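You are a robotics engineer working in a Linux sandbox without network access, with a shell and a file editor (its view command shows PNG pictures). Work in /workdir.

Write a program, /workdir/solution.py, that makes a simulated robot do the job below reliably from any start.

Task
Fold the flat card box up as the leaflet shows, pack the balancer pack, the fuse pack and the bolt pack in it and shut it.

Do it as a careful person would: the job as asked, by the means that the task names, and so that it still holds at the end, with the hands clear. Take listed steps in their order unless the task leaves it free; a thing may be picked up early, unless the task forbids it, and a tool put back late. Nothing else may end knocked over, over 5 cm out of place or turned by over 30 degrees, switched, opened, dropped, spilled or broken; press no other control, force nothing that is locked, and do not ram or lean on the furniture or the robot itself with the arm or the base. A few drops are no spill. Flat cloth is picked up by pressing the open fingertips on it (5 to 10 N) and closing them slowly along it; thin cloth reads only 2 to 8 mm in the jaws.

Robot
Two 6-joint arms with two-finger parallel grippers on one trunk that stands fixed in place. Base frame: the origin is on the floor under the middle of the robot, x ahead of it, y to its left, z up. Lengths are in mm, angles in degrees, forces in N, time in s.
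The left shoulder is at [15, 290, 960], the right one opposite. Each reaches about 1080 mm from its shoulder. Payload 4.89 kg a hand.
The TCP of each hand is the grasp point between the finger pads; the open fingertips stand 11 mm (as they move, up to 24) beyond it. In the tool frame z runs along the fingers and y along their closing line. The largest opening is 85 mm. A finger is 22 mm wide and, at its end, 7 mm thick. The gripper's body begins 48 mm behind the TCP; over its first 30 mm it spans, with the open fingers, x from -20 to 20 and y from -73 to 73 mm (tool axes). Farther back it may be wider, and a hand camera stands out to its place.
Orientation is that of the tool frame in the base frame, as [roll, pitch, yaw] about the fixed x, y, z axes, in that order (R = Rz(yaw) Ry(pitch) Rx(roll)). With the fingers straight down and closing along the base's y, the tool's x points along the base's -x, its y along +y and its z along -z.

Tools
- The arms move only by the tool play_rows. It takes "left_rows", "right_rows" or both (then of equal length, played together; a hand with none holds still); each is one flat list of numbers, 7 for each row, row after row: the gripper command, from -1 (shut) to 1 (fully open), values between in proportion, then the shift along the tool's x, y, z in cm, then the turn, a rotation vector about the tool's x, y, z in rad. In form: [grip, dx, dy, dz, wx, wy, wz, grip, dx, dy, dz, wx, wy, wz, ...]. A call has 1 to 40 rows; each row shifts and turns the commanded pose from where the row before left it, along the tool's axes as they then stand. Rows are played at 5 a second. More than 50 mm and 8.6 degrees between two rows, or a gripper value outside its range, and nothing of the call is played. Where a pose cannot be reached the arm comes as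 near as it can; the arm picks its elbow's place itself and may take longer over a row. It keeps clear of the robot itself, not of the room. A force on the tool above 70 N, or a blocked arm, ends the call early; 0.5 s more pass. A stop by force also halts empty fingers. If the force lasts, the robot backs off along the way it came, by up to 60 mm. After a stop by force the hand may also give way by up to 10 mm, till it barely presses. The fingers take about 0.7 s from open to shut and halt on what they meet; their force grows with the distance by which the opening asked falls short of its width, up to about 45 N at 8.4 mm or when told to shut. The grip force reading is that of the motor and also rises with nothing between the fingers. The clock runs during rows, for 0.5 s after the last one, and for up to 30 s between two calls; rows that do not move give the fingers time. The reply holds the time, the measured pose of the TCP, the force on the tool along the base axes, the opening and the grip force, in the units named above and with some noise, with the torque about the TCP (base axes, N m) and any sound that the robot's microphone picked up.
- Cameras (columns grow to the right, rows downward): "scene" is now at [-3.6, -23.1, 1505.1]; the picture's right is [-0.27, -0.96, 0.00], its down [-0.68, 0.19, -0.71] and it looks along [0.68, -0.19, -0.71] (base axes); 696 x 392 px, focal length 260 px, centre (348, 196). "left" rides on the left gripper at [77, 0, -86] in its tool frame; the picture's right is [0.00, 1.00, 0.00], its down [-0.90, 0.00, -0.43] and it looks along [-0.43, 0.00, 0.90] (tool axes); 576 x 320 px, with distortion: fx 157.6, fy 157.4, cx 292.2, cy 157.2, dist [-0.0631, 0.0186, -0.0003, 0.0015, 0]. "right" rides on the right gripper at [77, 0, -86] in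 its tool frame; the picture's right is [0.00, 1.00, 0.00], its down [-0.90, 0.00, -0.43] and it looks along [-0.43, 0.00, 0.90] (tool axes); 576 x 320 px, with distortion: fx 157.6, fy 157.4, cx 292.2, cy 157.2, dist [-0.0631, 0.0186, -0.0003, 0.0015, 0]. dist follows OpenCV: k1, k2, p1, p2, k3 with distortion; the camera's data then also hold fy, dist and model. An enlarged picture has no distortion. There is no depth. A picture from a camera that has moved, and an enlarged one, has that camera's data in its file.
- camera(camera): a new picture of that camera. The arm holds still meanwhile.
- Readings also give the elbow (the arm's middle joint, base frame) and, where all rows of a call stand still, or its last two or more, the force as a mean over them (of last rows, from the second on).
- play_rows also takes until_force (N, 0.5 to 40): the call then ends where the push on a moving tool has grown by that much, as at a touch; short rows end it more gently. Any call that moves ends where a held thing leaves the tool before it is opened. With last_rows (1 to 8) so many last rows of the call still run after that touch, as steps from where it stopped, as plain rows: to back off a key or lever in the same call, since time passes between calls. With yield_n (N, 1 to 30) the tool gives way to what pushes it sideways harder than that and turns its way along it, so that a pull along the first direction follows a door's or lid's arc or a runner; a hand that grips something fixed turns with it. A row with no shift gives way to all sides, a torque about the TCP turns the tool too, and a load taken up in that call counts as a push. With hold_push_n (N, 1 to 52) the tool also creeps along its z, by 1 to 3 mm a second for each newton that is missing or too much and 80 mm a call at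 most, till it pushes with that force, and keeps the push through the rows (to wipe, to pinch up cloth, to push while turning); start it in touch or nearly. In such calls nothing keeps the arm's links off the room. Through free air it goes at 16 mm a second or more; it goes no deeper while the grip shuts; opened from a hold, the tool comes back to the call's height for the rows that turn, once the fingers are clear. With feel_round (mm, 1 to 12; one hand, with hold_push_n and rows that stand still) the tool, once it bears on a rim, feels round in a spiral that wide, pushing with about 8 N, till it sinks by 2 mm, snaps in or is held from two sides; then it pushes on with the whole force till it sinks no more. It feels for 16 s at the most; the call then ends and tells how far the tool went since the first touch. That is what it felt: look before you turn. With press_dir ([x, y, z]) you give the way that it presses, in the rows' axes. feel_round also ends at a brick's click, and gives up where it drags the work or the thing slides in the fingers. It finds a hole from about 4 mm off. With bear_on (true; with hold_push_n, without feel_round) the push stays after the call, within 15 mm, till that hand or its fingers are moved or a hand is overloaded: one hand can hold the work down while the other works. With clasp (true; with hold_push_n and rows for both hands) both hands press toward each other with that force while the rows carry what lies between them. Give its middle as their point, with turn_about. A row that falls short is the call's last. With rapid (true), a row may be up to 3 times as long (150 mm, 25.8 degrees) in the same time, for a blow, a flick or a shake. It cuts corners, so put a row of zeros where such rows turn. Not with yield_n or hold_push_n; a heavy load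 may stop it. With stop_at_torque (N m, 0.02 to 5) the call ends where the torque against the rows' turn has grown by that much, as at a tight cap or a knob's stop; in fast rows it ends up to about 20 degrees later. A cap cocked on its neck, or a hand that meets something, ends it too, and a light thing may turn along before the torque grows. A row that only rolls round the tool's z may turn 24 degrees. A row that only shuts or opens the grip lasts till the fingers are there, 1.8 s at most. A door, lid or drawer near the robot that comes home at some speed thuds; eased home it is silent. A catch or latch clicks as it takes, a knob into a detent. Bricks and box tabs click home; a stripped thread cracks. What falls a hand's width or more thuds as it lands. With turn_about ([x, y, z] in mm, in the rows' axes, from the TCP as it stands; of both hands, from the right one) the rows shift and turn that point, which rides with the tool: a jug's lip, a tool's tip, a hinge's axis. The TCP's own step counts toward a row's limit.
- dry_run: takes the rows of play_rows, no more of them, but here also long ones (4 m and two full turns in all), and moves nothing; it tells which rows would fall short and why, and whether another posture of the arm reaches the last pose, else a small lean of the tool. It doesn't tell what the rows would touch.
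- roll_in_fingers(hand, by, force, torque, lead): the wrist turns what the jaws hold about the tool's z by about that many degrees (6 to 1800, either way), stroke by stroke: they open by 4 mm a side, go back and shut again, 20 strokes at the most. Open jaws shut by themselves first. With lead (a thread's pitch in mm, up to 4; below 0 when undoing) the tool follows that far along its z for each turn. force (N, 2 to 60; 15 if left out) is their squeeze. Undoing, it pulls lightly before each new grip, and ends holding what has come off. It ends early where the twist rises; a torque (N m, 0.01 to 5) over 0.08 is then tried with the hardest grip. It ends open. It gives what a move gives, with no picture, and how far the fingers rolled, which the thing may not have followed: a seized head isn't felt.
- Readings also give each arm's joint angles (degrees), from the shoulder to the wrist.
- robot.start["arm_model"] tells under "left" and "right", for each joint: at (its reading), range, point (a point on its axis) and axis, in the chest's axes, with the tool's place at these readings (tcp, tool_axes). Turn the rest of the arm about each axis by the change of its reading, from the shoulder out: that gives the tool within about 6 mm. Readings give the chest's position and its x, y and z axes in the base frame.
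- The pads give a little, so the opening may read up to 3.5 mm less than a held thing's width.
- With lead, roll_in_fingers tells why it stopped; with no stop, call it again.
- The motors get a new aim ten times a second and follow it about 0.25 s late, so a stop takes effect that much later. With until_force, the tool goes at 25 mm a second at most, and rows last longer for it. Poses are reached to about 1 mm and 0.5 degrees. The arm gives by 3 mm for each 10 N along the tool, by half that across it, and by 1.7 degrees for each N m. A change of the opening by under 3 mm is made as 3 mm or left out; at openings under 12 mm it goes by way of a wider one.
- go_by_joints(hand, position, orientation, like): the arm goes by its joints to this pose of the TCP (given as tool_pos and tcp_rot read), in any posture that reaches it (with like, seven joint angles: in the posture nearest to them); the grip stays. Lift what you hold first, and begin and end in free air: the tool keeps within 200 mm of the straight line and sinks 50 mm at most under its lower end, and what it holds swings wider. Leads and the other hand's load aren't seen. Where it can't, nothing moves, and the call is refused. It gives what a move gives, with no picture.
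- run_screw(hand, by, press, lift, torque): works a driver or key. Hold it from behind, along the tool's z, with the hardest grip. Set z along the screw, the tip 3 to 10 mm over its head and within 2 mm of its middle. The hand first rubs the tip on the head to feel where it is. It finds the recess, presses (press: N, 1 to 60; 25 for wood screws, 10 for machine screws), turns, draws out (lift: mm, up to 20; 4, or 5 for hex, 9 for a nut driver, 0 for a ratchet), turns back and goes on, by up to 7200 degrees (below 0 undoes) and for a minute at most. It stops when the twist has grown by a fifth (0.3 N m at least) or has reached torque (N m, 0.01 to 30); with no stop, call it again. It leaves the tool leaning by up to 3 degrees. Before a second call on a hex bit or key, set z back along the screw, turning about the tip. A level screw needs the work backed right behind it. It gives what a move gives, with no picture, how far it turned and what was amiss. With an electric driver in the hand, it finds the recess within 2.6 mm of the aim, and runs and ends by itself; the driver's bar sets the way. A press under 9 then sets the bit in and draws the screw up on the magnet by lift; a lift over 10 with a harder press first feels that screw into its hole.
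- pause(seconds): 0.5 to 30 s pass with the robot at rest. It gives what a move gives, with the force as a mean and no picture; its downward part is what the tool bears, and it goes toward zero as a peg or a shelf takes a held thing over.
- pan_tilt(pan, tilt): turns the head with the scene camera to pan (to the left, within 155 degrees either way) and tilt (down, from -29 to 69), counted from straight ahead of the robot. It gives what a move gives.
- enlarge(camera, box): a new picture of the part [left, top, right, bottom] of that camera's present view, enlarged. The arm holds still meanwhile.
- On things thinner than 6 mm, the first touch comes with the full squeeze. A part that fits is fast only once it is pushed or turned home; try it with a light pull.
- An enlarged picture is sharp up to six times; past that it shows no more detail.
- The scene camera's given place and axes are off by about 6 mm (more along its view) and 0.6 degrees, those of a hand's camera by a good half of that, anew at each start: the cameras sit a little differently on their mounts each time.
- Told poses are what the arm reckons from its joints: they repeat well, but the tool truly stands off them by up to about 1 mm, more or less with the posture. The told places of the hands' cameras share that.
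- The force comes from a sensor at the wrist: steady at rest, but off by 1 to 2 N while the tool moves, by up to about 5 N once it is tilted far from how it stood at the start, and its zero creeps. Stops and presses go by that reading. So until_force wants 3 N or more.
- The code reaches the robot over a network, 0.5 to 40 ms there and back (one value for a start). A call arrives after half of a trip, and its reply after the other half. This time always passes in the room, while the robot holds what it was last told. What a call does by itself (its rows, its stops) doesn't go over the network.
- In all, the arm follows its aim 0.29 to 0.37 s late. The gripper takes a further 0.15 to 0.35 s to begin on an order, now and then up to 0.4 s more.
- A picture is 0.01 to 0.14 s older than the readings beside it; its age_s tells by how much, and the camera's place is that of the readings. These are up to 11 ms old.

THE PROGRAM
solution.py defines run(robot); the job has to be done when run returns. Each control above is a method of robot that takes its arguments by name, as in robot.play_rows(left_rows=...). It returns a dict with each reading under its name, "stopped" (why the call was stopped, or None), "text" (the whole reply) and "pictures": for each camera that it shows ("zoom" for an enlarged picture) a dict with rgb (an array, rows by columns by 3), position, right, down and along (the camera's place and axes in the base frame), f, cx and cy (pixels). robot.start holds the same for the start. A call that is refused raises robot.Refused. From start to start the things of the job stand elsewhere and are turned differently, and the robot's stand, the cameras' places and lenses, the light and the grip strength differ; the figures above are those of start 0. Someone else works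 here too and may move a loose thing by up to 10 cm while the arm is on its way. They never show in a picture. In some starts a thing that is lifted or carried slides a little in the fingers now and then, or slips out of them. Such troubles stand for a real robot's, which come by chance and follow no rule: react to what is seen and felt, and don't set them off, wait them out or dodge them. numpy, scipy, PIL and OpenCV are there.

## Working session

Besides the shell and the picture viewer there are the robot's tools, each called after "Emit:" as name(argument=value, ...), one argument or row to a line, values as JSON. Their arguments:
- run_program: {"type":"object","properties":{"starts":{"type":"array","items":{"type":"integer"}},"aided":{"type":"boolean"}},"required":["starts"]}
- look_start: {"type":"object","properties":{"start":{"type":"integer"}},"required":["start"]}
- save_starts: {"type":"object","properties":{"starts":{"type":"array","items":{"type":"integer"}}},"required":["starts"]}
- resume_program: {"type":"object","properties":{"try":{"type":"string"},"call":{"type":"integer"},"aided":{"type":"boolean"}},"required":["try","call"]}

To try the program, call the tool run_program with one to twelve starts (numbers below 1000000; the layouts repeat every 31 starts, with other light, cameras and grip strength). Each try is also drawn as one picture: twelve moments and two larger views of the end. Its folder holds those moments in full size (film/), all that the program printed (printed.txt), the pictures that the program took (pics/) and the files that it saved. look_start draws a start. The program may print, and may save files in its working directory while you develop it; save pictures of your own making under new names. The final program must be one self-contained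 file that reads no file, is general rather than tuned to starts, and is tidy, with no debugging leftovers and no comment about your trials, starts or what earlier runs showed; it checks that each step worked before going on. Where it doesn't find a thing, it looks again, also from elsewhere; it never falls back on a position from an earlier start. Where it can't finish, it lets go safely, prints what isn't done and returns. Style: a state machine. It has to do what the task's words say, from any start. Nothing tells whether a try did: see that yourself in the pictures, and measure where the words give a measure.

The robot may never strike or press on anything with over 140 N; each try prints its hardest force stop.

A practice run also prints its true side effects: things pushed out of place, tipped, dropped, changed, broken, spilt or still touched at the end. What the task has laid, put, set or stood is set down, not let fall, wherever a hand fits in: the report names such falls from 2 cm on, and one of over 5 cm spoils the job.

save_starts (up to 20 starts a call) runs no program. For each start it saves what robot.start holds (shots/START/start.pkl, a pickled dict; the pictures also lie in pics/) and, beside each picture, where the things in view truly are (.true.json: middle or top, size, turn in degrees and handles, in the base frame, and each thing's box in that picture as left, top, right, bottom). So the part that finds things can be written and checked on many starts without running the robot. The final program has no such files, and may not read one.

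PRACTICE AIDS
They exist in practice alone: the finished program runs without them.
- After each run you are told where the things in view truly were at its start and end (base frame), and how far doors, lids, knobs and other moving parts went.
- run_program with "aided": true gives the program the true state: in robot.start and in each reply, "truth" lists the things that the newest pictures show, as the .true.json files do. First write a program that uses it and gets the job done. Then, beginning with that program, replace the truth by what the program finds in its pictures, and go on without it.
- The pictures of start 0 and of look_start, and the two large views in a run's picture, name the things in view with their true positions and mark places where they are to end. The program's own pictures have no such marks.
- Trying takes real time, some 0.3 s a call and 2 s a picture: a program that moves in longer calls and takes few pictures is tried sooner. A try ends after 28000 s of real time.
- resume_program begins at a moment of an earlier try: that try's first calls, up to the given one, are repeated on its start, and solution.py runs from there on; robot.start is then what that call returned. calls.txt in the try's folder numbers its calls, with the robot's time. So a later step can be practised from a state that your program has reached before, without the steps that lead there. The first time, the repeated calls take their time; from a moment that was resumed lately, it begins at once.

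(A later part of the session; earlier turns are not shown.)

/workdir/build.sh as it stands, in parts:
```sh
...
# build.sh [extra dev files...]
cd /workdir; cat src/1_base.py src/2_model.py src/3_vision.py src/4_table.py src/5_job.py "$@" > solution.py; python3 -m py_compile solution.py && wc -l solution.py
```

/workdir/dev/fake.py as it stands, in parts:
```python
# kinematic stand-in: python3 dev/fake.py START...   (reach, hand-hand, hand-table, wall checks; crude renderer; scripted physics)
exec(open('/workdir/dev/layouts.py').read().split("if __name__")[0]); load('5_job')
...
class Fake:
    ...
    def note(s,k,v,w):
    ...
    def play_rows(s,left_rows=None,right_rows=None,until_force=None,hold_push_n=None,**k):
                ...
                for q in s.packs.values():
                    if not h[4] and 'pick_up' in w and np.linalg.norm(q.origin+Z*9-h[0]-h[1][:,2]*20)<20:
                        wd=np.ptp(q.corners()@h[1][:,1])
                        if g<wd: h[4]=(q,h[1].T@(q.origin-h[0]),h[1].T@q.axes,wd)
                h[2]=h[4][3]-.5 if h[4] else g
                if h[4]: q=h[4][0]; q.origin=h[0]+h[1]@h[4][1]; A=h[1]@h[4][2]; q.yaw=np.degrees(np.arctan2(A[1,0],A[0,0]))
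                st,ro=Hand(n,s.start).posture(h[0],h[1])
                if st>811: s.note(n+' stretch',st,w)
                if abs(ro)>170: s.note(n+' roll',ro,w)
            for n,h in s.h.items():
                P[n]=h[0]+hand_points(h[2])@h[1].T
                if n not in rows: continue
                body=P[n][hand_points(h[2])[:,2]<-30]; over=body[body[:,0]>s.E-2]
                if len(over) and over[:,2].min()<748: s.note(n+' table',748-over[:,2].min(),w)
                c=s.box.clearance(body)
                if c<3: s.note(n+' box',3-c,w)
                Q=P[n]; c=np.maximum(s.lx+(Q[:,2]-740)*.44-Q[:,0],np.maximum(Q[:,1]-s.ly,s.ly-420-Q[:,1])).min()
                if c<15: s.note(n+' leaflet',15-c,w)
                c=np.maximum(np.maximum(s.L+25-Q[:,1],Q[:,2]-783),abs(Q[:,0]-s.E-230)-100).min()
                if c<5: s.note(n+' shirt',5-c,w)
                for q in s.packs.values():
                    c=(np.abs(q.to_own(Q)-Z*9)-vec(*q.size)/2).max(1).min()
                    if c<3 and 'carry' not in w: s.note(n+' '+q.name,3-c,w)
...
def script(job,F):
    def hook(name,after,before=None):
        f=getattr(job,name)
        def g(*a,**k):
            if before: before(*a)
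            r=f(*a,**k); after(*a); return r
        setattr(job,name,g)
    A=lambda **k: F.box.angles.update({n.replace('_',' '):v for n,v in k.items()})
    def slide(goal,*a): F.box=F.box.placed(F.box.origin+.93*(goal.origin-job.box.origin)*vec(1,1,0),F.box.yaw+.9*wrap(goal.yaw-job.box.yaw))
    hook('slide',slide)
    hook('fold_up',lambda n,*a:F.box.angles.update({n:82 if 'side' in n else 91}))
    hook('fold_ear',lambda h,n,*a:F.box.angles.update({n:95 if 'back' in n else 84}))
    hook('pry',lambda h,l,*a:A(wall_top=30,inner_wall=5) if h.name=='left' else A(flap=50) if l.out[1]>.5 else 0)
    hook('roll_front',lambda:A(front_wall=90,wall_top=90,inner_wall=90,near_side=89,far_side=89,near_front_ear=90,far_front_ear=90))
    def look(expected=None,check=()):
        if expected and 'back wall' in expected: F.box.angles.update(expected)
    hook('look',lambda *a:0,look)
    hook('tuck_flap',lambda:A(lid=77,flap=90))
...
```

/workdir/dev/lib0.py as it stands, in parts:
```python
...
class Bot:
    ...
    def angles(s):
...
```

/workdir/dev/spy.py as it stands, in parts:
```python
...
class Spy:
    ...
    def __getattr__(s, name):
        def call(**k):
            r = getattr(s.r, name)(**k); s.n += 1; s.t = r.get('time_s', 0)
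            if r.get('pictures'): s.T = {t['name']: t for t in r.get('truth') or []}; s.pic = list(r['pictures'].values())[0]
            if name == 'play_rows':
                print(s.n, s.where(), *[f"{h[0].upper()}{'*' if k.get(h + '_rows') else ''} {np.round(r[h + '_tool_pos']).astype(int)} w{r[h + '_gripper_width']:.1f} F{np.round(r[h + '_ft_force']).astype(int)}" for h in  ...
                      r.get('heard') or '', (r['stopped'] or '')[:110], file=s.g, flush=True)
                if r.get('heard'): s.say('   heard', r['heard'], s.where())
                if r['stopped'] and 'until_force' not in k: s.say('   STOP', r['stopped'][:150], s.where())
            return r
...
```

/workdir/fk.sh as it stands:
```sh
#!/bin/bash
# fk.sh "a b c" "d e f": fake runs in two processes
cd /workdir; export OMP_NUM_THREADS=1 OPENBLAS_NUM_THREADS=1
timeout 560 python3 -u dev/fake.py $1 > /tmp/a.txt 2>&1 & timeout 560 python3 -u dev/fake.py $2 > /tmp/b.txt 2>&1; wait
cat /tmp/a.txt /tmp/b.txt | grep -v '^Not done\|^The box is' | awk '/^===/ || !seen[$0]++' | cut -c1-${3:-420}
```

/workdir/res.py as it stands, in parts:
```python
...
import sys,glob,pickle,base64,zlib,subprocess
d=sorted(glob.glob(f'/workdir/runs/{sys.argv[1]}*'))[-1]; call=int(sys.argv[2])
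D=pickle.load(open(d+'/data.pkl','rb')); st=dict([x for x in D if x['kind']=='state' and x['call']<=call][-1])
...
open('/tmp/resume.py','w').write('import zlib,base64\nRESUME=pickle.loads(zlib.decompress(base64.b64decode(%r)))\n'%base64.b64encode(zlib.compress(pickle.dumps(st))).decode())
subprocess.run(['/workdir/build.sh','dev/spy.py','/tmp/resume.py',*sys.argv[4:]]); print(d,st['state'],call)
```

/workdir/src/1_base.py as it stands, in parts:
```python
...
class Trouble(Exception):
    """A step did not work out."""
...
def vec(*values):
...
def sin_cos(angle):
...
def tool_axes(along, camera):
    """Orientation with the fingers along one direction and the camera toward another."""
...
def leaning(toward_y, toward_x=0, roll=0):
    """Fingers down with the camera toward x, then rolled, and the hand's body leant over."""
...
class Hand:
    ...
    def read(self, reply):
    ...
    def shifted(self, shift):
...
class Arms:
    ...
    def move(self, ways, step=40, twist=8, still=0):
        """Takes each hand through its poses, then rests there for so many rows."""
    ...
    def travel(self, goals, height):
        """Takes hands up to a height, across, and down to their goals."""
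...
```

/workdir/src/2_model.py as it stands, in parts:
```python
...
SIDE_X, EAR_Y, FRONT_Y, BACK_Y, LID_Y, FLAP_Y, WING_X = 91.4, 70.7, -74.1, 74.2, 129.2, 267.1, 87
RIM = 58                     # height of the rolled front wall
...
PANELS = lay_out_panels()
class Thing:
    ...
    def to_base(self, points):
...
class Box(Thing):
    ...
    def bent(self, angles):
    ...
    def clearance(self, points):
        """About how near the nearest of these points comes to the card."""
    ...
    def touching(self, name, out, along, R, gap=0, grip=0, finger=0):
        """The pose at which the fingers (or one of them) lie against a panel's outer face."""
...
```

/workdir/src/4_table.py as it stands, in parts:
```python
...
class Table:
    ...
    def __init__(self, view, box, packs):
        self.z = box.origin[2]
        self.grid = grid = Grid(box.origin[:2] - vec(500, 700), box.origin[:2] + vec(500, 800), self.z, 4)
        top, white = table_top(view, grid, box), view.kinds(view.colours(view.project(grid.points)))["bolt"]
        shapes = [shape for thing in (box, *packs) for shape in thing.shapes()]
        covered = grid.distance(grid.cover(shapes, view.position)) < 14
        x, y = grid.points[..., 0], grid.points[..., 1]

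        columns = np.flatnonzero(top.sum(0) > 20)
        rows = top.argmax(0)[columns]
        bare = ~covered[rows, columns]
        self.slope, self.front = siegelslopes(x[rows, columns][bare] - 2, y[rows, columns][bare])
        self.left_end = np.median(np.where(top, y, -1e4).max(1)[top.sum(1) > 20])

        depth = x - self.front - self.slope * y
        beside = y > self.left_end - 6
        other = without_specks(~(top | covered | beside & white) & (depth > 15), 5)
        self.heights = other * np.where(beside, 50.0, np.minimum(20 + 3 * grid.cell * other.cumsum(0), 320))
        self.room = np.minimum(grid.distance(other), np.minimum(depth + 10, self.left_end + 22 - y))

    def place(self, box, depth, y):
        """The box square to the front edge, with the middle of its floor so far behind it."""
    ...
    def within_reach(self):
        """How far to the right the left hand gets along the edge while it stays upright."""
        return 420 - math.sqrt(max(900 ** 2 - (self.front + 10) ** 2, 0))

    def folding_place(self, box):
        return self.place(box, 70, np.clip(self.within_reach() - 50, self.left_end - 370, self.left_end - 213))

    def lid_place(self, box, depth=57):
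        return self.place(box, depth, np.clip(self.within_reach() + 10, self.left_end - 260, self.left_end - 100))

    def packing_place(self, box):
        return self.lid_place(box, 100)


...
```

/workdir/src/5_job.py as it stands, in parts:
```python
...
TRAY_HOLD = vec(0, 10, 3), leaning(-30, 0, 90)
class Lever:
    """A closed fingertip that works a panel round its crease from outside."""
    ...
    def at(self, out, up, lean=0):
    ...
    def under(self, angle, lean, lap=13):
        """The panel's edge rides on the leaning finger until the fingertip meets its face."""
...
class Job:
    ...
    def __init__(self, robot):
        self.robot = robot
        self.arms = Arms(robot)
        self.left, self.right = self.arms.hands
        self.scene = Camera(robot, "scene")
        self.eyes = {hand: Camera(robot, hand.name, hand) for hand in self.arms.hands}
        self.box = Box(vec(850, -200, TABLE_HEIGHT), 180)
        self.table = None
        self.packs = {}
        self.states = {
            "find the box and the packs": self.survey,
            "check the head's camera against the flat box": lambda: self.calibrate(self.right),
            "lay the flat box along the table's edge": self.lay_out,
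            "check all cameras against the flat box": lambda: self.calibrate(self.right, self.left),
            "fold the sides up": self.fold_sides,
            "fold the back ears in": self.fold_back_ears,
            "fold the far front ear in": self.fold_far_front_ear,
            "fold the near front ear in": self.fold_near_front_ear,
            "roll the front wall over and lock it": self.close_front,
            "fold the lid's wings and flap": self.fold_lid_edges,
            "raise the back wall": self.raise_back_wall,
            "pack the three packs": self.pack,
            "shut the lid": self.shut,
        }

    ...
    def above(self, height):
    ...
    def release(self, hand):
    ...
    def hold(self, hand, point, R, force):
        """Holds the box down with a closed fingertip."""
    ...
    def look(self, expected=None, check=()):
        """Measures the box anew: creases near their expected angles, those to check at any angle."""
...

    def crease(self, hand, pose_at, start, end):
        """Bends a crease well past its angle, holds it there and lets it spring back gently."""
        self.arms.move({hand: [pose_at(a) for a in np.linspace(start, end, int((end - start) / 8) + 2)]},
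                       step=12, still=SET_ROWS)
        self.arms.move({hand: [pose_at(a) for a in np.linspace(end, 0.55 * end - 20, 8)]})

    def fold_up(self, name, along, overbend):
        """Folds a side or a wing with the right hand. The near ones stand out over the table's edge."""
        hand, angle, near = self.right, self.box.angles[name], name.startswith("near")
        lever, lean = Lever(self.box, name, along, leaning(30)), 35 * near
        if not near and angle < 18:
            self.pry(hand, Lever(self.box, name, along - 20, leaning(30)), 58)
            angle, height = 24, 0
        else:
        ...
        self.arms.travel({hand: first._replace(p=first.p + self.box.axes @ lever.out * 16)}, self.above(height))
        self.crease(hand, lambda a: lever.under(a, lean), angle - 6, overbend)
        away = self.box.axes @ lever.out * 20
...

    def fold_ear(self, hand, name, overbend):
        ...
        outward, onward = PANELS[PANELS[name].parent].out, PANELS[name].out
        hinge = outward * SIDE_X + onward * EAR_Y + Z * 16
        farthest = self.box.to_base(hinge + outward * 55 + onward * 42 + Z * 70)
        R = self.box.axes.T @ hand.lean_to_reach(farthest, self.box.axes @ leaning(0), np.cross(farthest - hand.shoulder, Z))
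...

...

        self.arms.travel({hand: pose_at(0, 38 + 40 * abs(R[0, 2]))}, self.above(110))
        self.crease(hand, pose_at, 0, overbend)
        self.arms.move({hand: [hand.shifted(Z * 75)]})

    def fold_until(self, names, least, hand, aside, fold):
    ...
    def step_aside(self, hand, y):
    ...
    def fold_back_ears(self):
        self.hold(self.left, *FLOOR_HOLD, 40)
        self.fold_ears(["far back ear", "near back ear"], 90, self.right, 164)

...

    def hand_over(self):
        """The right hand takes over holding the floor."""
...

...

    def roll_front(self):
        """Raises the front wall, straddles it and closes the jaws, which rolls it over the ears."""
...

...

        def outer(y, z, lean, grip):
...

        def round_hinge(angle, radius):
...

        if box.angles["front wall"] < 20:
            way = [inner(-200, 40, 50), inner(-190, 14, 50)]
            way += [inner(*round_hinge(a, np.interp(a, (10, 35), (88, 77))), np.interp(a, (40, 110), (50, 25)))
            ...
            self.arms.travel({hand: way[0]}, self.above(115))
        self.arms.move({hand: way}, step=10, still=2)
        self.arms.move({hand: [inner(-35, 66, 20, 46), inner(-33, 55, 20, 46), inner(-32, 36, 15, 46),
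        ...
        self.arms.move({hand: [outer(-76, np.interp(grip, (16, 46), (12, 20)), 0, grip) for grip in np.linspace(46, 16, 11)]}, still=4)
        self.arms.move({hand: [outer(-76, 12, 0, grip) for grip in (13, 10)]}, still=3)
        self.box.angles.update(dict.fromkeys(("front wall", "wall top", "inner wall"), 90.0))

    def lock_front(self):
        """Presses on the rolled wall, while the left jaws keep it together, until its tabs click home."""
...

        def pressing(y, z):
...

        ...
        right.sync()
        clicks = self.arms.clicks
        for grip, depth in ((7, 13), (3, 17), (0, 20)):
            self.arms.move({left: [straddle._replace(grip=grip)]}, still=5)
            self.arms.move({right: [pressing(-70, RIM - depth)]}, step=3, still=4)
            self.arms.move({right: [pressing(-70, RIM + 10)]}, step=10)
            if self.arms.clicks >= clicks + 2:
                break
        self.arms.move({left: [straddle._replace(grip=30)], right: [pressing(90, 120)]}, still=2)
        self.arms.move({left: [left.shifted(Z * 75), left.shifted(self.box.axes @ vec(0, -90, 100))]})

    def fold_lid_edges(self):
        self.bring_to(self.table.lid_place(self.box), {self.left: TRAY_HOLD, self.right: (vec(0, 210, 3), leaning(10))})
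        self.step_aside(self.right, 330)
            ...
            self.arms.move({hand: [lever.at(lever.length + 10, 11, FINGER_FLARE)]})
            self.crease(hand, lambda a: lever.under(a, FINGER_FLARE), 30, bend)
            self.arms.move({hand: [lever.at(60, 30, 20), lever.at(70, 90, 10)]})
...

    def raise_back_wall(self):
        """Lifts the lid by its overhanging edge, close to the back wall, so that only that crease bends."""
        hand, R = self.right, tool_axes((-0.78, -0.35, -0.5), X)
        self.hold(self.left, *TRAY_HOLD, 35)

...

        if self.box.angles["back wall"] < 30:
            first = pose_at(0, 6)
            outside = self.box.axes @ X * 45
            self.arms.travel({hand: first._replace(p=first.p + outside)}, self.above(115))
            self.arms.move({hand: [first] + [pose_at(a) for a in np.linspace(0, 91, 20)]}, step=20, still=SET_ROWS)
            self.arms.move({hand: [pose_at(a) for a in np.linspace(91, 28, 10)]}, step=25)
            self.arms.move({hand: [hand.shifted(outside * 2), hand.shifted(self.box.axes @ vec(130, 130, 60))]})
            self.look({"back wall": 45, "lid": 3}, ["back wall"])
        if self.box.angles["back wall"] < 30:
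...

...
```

```bash
cd /workdir
python3 - <<'EOF'
p='src/5_job.py'; s=open(p).read()
def sub(a,b):
    global s
    assert s.count(a)==1,(s.count(a),a); s=s.replace(a,b)
def between(a,b,new):
    global s
    i=s.index(a); j=s.index(b,i); s=s[:i]+new+s[j:]
sub('''            "roll the front wall over and lock it"''','''            "crease the top of the front wall": self.crease_wall_top,
            "raise the front wall": self.raise_front_wall,
            "roll the front wall over and lock it"''')
sub('''    def crease(self, hand, pose_at, start, end):
        """Bends a crease well past its angle, holds it there and lets it spring back gently."""
''','''    def crease(self, hand, pose_at, start, end, back_to):
        """Bends a crease well past its angle, holds it there and lets it spring back gently."""
''')
sub("np.linspace(end, 0.55 * end - 20, 8)]})","np.linspace(end, back_to, int((end - back_to) / 8) + 2)]})")
sub("lambda a: lever.under(a, lean), angle - 6, overbend)","lambda a: lever.under(a, lean), angle - 6, overbend, 65)")
sub("FINGER_FLARE), 30, bend)","FINGER_FLARE), 30, bend, 35)")
sub('''        lever, lean = Lever(self.box, name, along, leaning(30)), 35 * near
''','''        lever, lean = Lever(self.box, name, along, leaning(30)), self.lean_at_edge(150) * near
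''')
sub('''    def fold_up(self''','''    def lean_at_edge(self, x):
        """How far the right hand may lean toward the robot there before its arm folds up on itself."""
        return np.clip((self.box.to_base(X * x)[0] - 370) / 4, 18, 35)

    def lift_edge(self, hand, R, name, out, angles_at, end):
        """Bends a crease by a finger under the edge of a panel that stands out over the table."""
        def pose_at(angle, gap=0):
            return self.box.bent(angles_at(angle)).touching(name, out, 82, R, gap)

        first, outside = pose_at(0, 3), self.box.axes @ X * 28
        self.arms.travel({hand: first._replace(p=first.p + outside)}, self.above(115))
        self.arms.move({hand: [first]}, step=12)
        self.crease(hand, pose_at, 0, end, 0.4 * end)
        self.arms.move({hand: [hand.shifted(outside * 1.5), hand.shifted(outside * 1.5 + Z * 70)]})

    def fold_up(self''')
sub('''        hinge = outward * SIDE_X + onward * EAR_Y + Z * 16
''','''        hinge = outward * (SIDE_X + 15 * sin_cos(self.box.angles[PANELS[name].parent])[1]) + onward * EAR_Y + Z * 16
''')
sub('''        self.crease(hand, pose_at, 0, overbend)
        self.arms.move({hand: [hand.shifted(Z * 75)]})
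''','''        self.crease(hand, pose_at, 0, overbend, overbend - 25)
        last = pose_at(overbend - 60)
        self.arms.move({hand: [last._replace(p=last.p + Z * 65)]}, step=10)
''')
sub('["far back ear", "near back ear"], 90, self.right, 164)','["far back ear", "near back ear"], 90, self.right, 166)')
between('    def hand_over(self):','    def roll_front(self):','''    def hand_over(self, y=50, lean=38, force=35):
        """The right hand takes over holding the box."""
        if self.right.bearing is None:
            self.release(self.left)
            self.step_aside(self.left, -240)
        self.hold(self.right, vec(0, y, 3), leaning(lean), force)

    def crease_wall_top(self):
        """Bends the first of the wall's two top creases alone; the second gives when the wall is rolled."""
        self.hand_over(-100, 46, 45)
        self.lift_edge(self.left, leaning(-20, 48), "inner wall", 25, lambda a: {"wall top": a, "inner wall": 0}, 110)
        self.step_aside(self.left, -240)
        self.look({"wall top": 60, "inner wall": 3})
        if self.box.angles["wall top"] + self.box.angles["inner wall"] < 40:
            raise Trouble("the top of the front wall did not stay bent")

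    def raise_front_wall(self):
        self.hand_over()
        self.lift_edge(self.left, leaning(-20, 48), "front wall", 40, lambda a: {"front wall": a}, 84)
        self.step_aside(self.left, -240)
        self.look({"front wall": 48}, ["front wall"])
        if self.box.angles["front wall"] < 30:
            raise Trouble("the front wall did not stay up")

    def close_front(self):
        if not self.front_is_locked():
            self.hand_over()
            self.roll_front()
            self.lock_front()
            if not self.front_is_locked():
                raise Trouble("the front wall sprang open again")

    def front_is_locked(self):
        self.look(check=["near side", "far side", "front wall"])
        if self.box.angles["front wall"] < 78:
            self.look({"wall top": 60}, ["inner wall", "front wall"])
        return self.box.angles["front wall"] >= 78

''')
between('''        if box.angles["front wall"] < 20:
            way = [inner''','''        self.arms.move({hand: way}, step=10, still=2)''','''        way = [outer(*round_hinge(a, 49), 105 - a, 46) for a in np.linspace(box.angles["front wall"] - 10, 85, 10)]
        self.arms.travel({hand: way[0]._replace(p=way[0].p - box.axes @ Y * 25)}, self.above(115))
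''')
sub('''for grip in (13, 10)]}, still=3)
        self.box.angles.update(dict.fromkeys(("front wall", "wall top", "inner wall"), 90.0))''','''for grip in (13, 9.5)]}, still=5)
        self.box.angles.update(dict.fromkeys(("front wall", "wall top", "inner wall", "near side", "far side",
                                              "near front ear", "far front ear"), 90.0))''')
between('''        clicks = self.arms.clicks
''','    def fold_lid_edges','''        clicks = self.arms.clicks
        for depth, grips in ((13, [9.5]), (13, [4, 10]), (20, [9.5]), (20, [2, 10]), (26, [4, 10.5])):
            self.arms.move({left: [straddle], right: [pressing(-70, RIM - depth)]}, step=3, still=2)
            for grip in grips:
                self.arms.move({left: [straddle._replace(grip=grip)], right: [pressing(-70, RIM - depth)]}, still=5)
            if self.arms.clicks >= clicks + 2:
                break
        self.arms.move({left: [straddle._replace(grip=34)], right: [pressing(-70, RIM - 15)]}, step=3, still=4)
        self.arms.move({left: [left.shifted(Z * 75), left.shifted(self.box.axes @ vec(0, -150, 100))], right: [right.aim]}, step=25)
        self.arms.move({right: [pressing(-70, RIM + 25), pressing(90, 120)]}, step=20)

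''')
between('''        hand, R = self.right, tool_axes((-0.78''','''            self.look({"back wall": 45''','''        if self.box.angles["back wall"] < 30:
            self.hold(self.left, *TRAY_HOLD, 40)
            self.lift_edge(self.right, leaning(20, self.lean_at_edge(100)), "lid", 70,
                           lambda a: {"back wall": a, "lid": min(a / 3, 8)}, 91)
            self.arms.move({self.right: [self.right.shifted(self.box.axes @ vec(0, 140, 60))]})
''')
open(p,'w').write(s)
p='src/4_table.py'; s=open(p).read()
sub("self.place(box, 70,","self.place(box, 56,"); sub("depth=57","depth=54"); sub("self.lid_place(box, 100)","self.lid_place(box, 98)"); sub("(self.front + 10)","self.front")
open(p,'w').write(s)
p='dev/fake.py'; s=open(p).read()
sub("A(wall_top=30,inner_wall=5) if h.name=='left' else ","")
sub("    hook('roll_front'","    hook('lift_edge',lambda h,R,n,o,at,e:F.box.angles.update(at(.58*e)))\n    hook('roll_front'")
sub("                if abs(ro)>170","                if h[0][2]<800 and n=='right' and h[0][0]<345+4*np.degrees(np.arctan2(h[1][0,2],-h[1][2,2])): s.note('too near',h[0][0],w)\n                if abs(ro)>170")
sub("                c=s.box.clearance(body)","                if 'lift_edge' in w or 'fold_up/crease' in w:\n                    c=np.maximum(s.E-P[n][:,0],P[n][:,2]-740).min()\n                    if c<6: s.note(n+' edge',6-c,w)\n                c=s.box.clearance(body)")
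open(p,'w').write(s)
EOF
cat > dev/ed.py <<'EOF'
class F:
    def __init__(s,p): s.p='/workdir/'+p; s.s=open(s.p).read()
    def sub(s,a,b):
        assert s.s.count(a)==1,(s.s.count(a),a); s.s=s.s.replace(a,b); open(s.p,'w').write(s.s)
    def between(s,a,b,new):
        i=s.s.index(a); j=s.s.index(b,i) if b else len(s.s); s.s=s.s[:i]+new+s.s[j:]; open(s.p,'w').write(s.s)
base,model,vision,table,job=(F(f'src/{n}.py') for n in ('1_base','2_model','3_vision','4_table','5_job')); fake=F('dev/fake.py'); spy=F('dev/spy.py')
EOF
sed -i "s/s.t = r.get('time_s', 0)/s.t = r.get('time_s') or s.t/" dev/spy.py
./fk.sh "9 0" 1 | grep -v 'box [0-4]$\|wall [0-9]$'; ./build.sh dev/spy.py
```

```text
=== start 9 (610, 100)
   591 s, cpu 19 s; ba:l34 bo:l0 fu:r25 fu:l0
   fold_sides/fold_until/fold_up/crease : right edge 2
   close_front/lock_front : hands 13
   fold_lid_edges/fold_until/fold_up/crease : right edge 5
=== start 0 (560, 100)
   565 s, cpu 18 s; ba:l8 fu:r8 bo:l0
   fold_sides/fold_until/fold_up : too near 438
=== start 1 (660, 50)
   628 s, cpu 24 s; fu:r8 fu:r8 bo:l0 ba:r25 ba:l0 ba:r0
1663 solution.py
```

Emit:
run_program(
  starts=[9],
  aided=true,
)

```text
start 9: the program ran to its end; ended at 761 s after 335 calls; force stops 0; side effects: none; picture: runs/043_start9/film.png
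truly, at the start (base frame, mm): flat card box middle [741.0, -273.0, 741.0], turned -177.0 degrees; balancer pack middle [1004.0, 16.0, 749.0], turned 147.0 degrees; flat card box inside top [741.0, -275.0, 743.0], turned -177.0 degrees; fuse pack middle [975.0, -87.0, 748.0], turned -7.0 degrees; bolt pack middle [786.0, 66.0, 748.0], turned -43.0 degrees; flat card box right lid wing middle [646.0, -481.0, 741.0], turned to 0.0 degrees (shut 90.0, open 0.0); flat card box right back ear middle [628.0, -380.0, 741.0], turned to 0.0 degrees (shut 90.0, open 0.0); flat card box lid middle [753.0, -471.0, 741.0], turned to -0.0 degrees (shut 90.0, open 0.0); flat card box back wall middle [747.0, -375.0, 741.0], turned to -0.0 degrees (shut 90.0, open 0.0); flat card box lid flap middle [759.0, -563.0, 741.0], turned to 0.0 degrees (shut 90.0, open 0.0); flat card box right side middle [622.0, -280.0, 741.0], turned to -0.0 degrees (shut 90.0, open 0.0); flat card box left lid wing middle [861.0, -468.0, 741.0], turned to 0.0 degrees (shut 90.0, open 0.0); flat card box left back ear middle [866.0, -366.0, 741.0], turned to 0.0 degrees (shut 90.0, open 0.0); flat card box left side middle [860.0, -266.0, 741.0], turned to -0.0 degrees (shut 90.0, open 0.0); flat card box right front ear middle [616.0, -181.0, 741.0], turned to -0.0 degrees (shut 90.0, open 0.0); flat card box front wall middle [735.0, -172.0, 741.0], turned to -0.0 degrees (shut 90.0, open 0.0)
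truly, at the end (base frame, mm): flat card box middle [717.0, -168.0, 741.0], turned -179.0 degrees; balancer pack middle [717.0, -172.0, 752.0], turned 90.0 degrees; flat card box inside top [717.0, -170.0, 743.0], turned -179.0 degrees; fuse pack middle [666.0, -171.0, 768.0], turned -93.0 degrees; bolt pack middle [663.0, -170.0, 751.0], turned 90.0 degrees; flat card box right lid wing middle [635.0, -331.0, 836.0], turned to 97.7 degrees (shut 90.0, open 0.0); flat card box lid flap middle [720.0, -393.0, 883.0], turned to 54.5 degrees (shut 90.0, open 0.0); flat card box lid middle [719.0, -340.0, 818.0], turned to -0.5 degrees (shut 90.0, open 0.0); folded red t-shirt middle [840.0, 253.0, 771.0], turned -89.0 degrees; folded red t-shirt middle [844.0, 246.0, 750.0], turned -91.0 degrees
truly, parts that move: flat card box right lid wing turns from 90 (shut) to 0 (open) degrees: 0 at the start, 0 to 167.2 on the way, 97.7 at the end; flat card box right back ear turns from 90 (shut) to 0 (open) degrees: 0 at the start, -17.9 to 160.6 on the way, 93.4 at the end; flat card box lid turns from 90 (shut) to 0 (open) degrees: -0 at the start, -0.5 to 0.3 on the way, -0.5 at the end; flat card box back wall turns from 90 (shut) to 0 (open) degrees: -0 at the start, -1.1 to 90.3 on the way, 38.3 at the end; flat card box lid flap turns from 90 (shut) to 0 (open) degrees: 0 at the start, 0 to 96.8 on the way, 54.5 at the end; flat card box right side turns from 90 (shut) to 0 (open) degrees: -0 at the start, -0 to 142.8 on the way, 89.3 at the end; flat card box left lid wing turns from 90 (shut) to 0 (open) degrees: 0 at the start, 0 to 158.1 on the way, 92.5 at the end; flat card box left back ear turns from 90 (shut) to 0 (open) degrees: 0 at the start, -20.2 to 164.6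 on the way, 92.4 at the end
Could not roll the front wall over and lock it: the front wall sprang open again
Could not pack the three packs: the box is not to be seen in the shape that it should have
Could not pack the three packs: no hand gets at the bolt pack
Could not pack the three packs: no hand gets at the bolt pack
Could not pack the three packs: no hand gets at the bolt pack
Not done: pack the three packs; shut the lid
```

```bash
cd /workdir; cut -c1-170 runs/043_start9/log.txt | tail -n +10
```

```text
43 == fold the sides up  t=83
44   look [ 675.2 -276.5] 181.6 err [-0.8 -0.5] 0.6 s0.99 ns -0(0) fs -0
46   look [ 675.1 -276.5] 181.6 err [-0.9 -0.5] 0.6 s0.99
64   look [ 675.1 -277.7] 181.1 err [-0.9 -1.7] 0.1 s0.92 ns 82(83) fs 83(83) ffe 0(-7)
64 == fold the back ears in  t=143
76   look [ 675.1 -277.4] 179.9 err [ 0.1 -1.4] -0.1 s0.97 fbe 98(96) nbe 95(94) ffe 0(-7)
76 == fold the far front ear in  t=182
79   look [ 674.8 -277.1] 180.1 err [-1.2 -1.1] 0.1 s0.98 ffe 0(-7)
88   look [ 674.7 -277.2] 180.2 err [-1.3 -1.2] 0.2 s0.98 ffe 86(87)
88 == fold the near front ear in  t=211
92   look [ 674.7 -277. ] 180.1 err [-1.3 -1. ] 0.1 s0.98
101   look [ 675.9 -277.5] 180.2 err [-1.1 -0.5] 0.2 s0.98 nfe 88(88)
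101 == crease the top of the front wall  t=243
104   look [ 676.  -277.6] 180.2 err [-1.  -0.6] 0.2 s0.98
113   look [ 677.7 -277.5] 180.3 err [-1.3 -0.5] 0.3 s0.87 wt 53(56) iw 5(1)
113 == raise the front wall  t=270
116   look [ 677.9 -278.3] 180.3 err [-1.1 -0.3] 0.3 s0.99
125   look [ 679.5 -279.2] 180.4 err [-0.5 -0.2] 0.4 s0.98 fw 45(45)
125 == roll the front wall over and lock it  t=297
126   look [ 679.3 -279.3] 180.5 err [-0.7 -0.3] 0.5 s0.98 ns 77(78) fs 78(78) fw 44(45)
127   look [ 679.4 -279.3] 180.4 err [-0.6 -0.3] 0.4 s0.99 wt 57(55) iw -2(1) fw 45(45)
135    STOP stopped in row 5 (left hand): the held thing left the tool; the commanded pose is now the measured one close_front/lock_front
141    STOP stopped in row 4 (left hand): the held thing left the tool; the commanded pose is now the measured one close_front/lock_front
151    STOP stopped in row 4 (left hand): the held thing left the tool; the commanded pose is now the measured one close_front/lock_front
156   look [ 698.3 -268.2] 202.5 err [-0.7 -0.2] 0.5 s0.82 ns 83 fs 84(84) fw 47(51) wt 90(57) iw 90(40)
157   look [ 698.3 -268. ] 202.4 err [-0.7 -0. ] 0.4 s0.89 wt 46(57) iw 106(40) fw 51(51)
157   TROUBLE the front wall sprang open again @ 
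164 == roll the front wall over and lock it  t=406
165   look [ 698.3 -268.1] 202.5 err [-0.7 -0.1] 0.5 s0.89 ns 83(84) fs 84 fw 51
166   look [ 698.2 -268.3] 202.5 err [-0.8 -0.3] 0.5 s0.98 wt 50 iw 50 fw 51
169   look [ 698.  -268.1] 202.5 err [-1.  -0.1] 0.5 s0.97 wt 50(57) iw 50(40)
182    heard click, click close_front/lock_front
187   look [ 699.5 -264.2] 203.3 err [-0.5 -0.2] 0.3 s0.96 ns 89 fs 90(89) fw 89(90)
187 == fold the lid's wings and flap  t=458
187   slide -> [ 672.3 -164.5] 180.3
194   look [ 662.9 -169.2] 186.5 err [-1.1 -1.2] 0.5 s0.98
194   slide -> [ 672.3 -164.5] 180.3
199   look [ 668.1 -166.9] 183.0 err [-1.9 -0.9] -0.0 s0.99
199   slide -> [ 672.3 -164.5] 180.3
204   look [ 670.5 -164.9] 181.6 err [-1.5 -0.9] 0.6 s0.98
207   look [ 670.5 -165. ] 181.6 err [-1.5 -1. ] 0.6 s0.96
225   look [ 671.4 -165.4] 181.7 err [-1.6 -0.4] 0.7 s0.94 nW 96(98) fW 93(93)
234   look [ 671.  -164.7] 181.8 err [-2.   0.3] 0.8 s0.94 flap 51(54)
234 == raise the back wall  t=574
237   look [ 670.9 -164.7] 181.7 err [-2.1 -0.7] 0.7 s0.99
247   look [ 673.1 -165.1] 182.0 err [-0.9 -0.1] 0.0 s0.94 bw 40(41) lid 2(0)
247   slide -> [ 716.3 -164.5] 180.3
255   look [ 716.3 -167.8] 180.8 err [-0.7  0.2] 0.8 s0.99 ffe 97(90)
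255 == pack the three packs  t=616
256   look [ 716.4 -167.8] 180.9 err [-0.6  0.2] 0.9 s0.99 ffe 97(90)
256   carry balancer [1002.    18.   740.4] 150  err [-2.   2.   0.4] 3 left (0, 34, 24) -> [ 716.4 -168.8  743.4] 91
261   spot left balancer [1001.    15.   740.4] 148  err [-3.  -1.   0.4] 2
266   spot left NONE, guess balancer [ 716.4 -168.8  816.8] 91  err [-0.6  3.2 -1.2] 1
271   spot left balancer [ 715.4 -170.8  743.4] 93  err [-1.6  1.2  0.4] 3
272   look [ 716.4 -167.8] 180.9 err [-0.6  0.2] 0.9 s0.99 ffe 98(90)
272   carry bolt [783.   67.  740.4] 138  err [-3.   1.   0.9] 2 left (1, 0, 24) -> [ 664.4 -169.6  743.4] 271
275   spot left bolt [785.   65.  740.4] 138  err [-1.  -1.   0.9] 2
280   spot left NONE, guess bolt [ 664.4 -169.6  822. ] 271  err [1.4 0.4 0.5] 1
285   spot left NONE, guess bolt [ 664.4 -169.6  743.4] 271  err [1.4 0.4 0.9] 1
289   look [ 716.5 -167.9] 180.9 err [-0.5  0.1] 0.9 s0.99
289   carry fuse [977.  -85.  740.4] 176  err [2.  2.  0.9] 3 right (0, 25, 24) -> [703.1 -40.5 740.4] 176
292   spot right fuse [975.  -86.  740.4] 173  err [0.  1.  0.9] 0
297   spot right NONE, guess fuse [703.1 -40.5 815.2] 176  err [ 0.1 -0.5  0.7] 0
302   spot right fuse [702.1 -40.5 740.4] -3  err [-1.9 -0.5  0.9] 1
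305    look FAILED the box is not to be seen in the shape that it should have
305   look [ 716.5 -167.9] 180.9 err [-0.5  0.1] -0.1 s0.55 ffe 97(90)
305   TROUBLE the box is not to be seen in the shape that it should have @ 
310 == pack the three packs  t=722
311   look [ 716.5 -168.2] 180.9 err [-0.5 -0.2] -0.1 s0.99
311   carry fuse [702.1 -40.5 740.4] -3  err [-1.9 -0.5  0.9] 1 left (3, 0, 24) -> [ 664.5 -170.   743.4] 271
314   spot left fuse [703.1 -39.5 740.4] 174  err [-0.9  0.5  0.9] -2
319   spot left fuse [ 662.5 -169.   821.1] 96  err [-1.5  1.   0.6] 3
324   spot left fuse [ 674.5 -176.   743.4] 88  err [  8.5  -5.  -16.1] 2
325   look [ 716.4 -168.3] 180.9 err [-0.6 -0.3] -0.1 s0.98 ffe 98(90)
325   TROUBLE no hand gets at the bolt pack @ 
330 == pack the three packs  t=754
331   look [ 716.5 -168.2] 180.9 err [-0.5 -0.2] -0.1 s0.99
331   TROUBLE no hand gets at the bolt pack @ 
333 == pack the three packs  t=759
334   look [ 716.4 -168.3] 180.9 err [-0.6 -0.3] -0.1 s0.99
334   TROUBLE no hand gets at the bolt pack @ 
335 == end t=761 cpu=23
```

```bash
cd /workdir && ls && wc -l src/*.py
```

```text
__pycache__
build.sh
dev
fk.sh
mont.py
ortho.py
pics
pr.sh
res.py
runs
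shots
solution.py
src
start0
v
  268 src/1_base.py
  144 src/2_model.py
  280 src/3_vision.py
  147 src/4_table.py
  733 src/5_job.py
 1572 total
```

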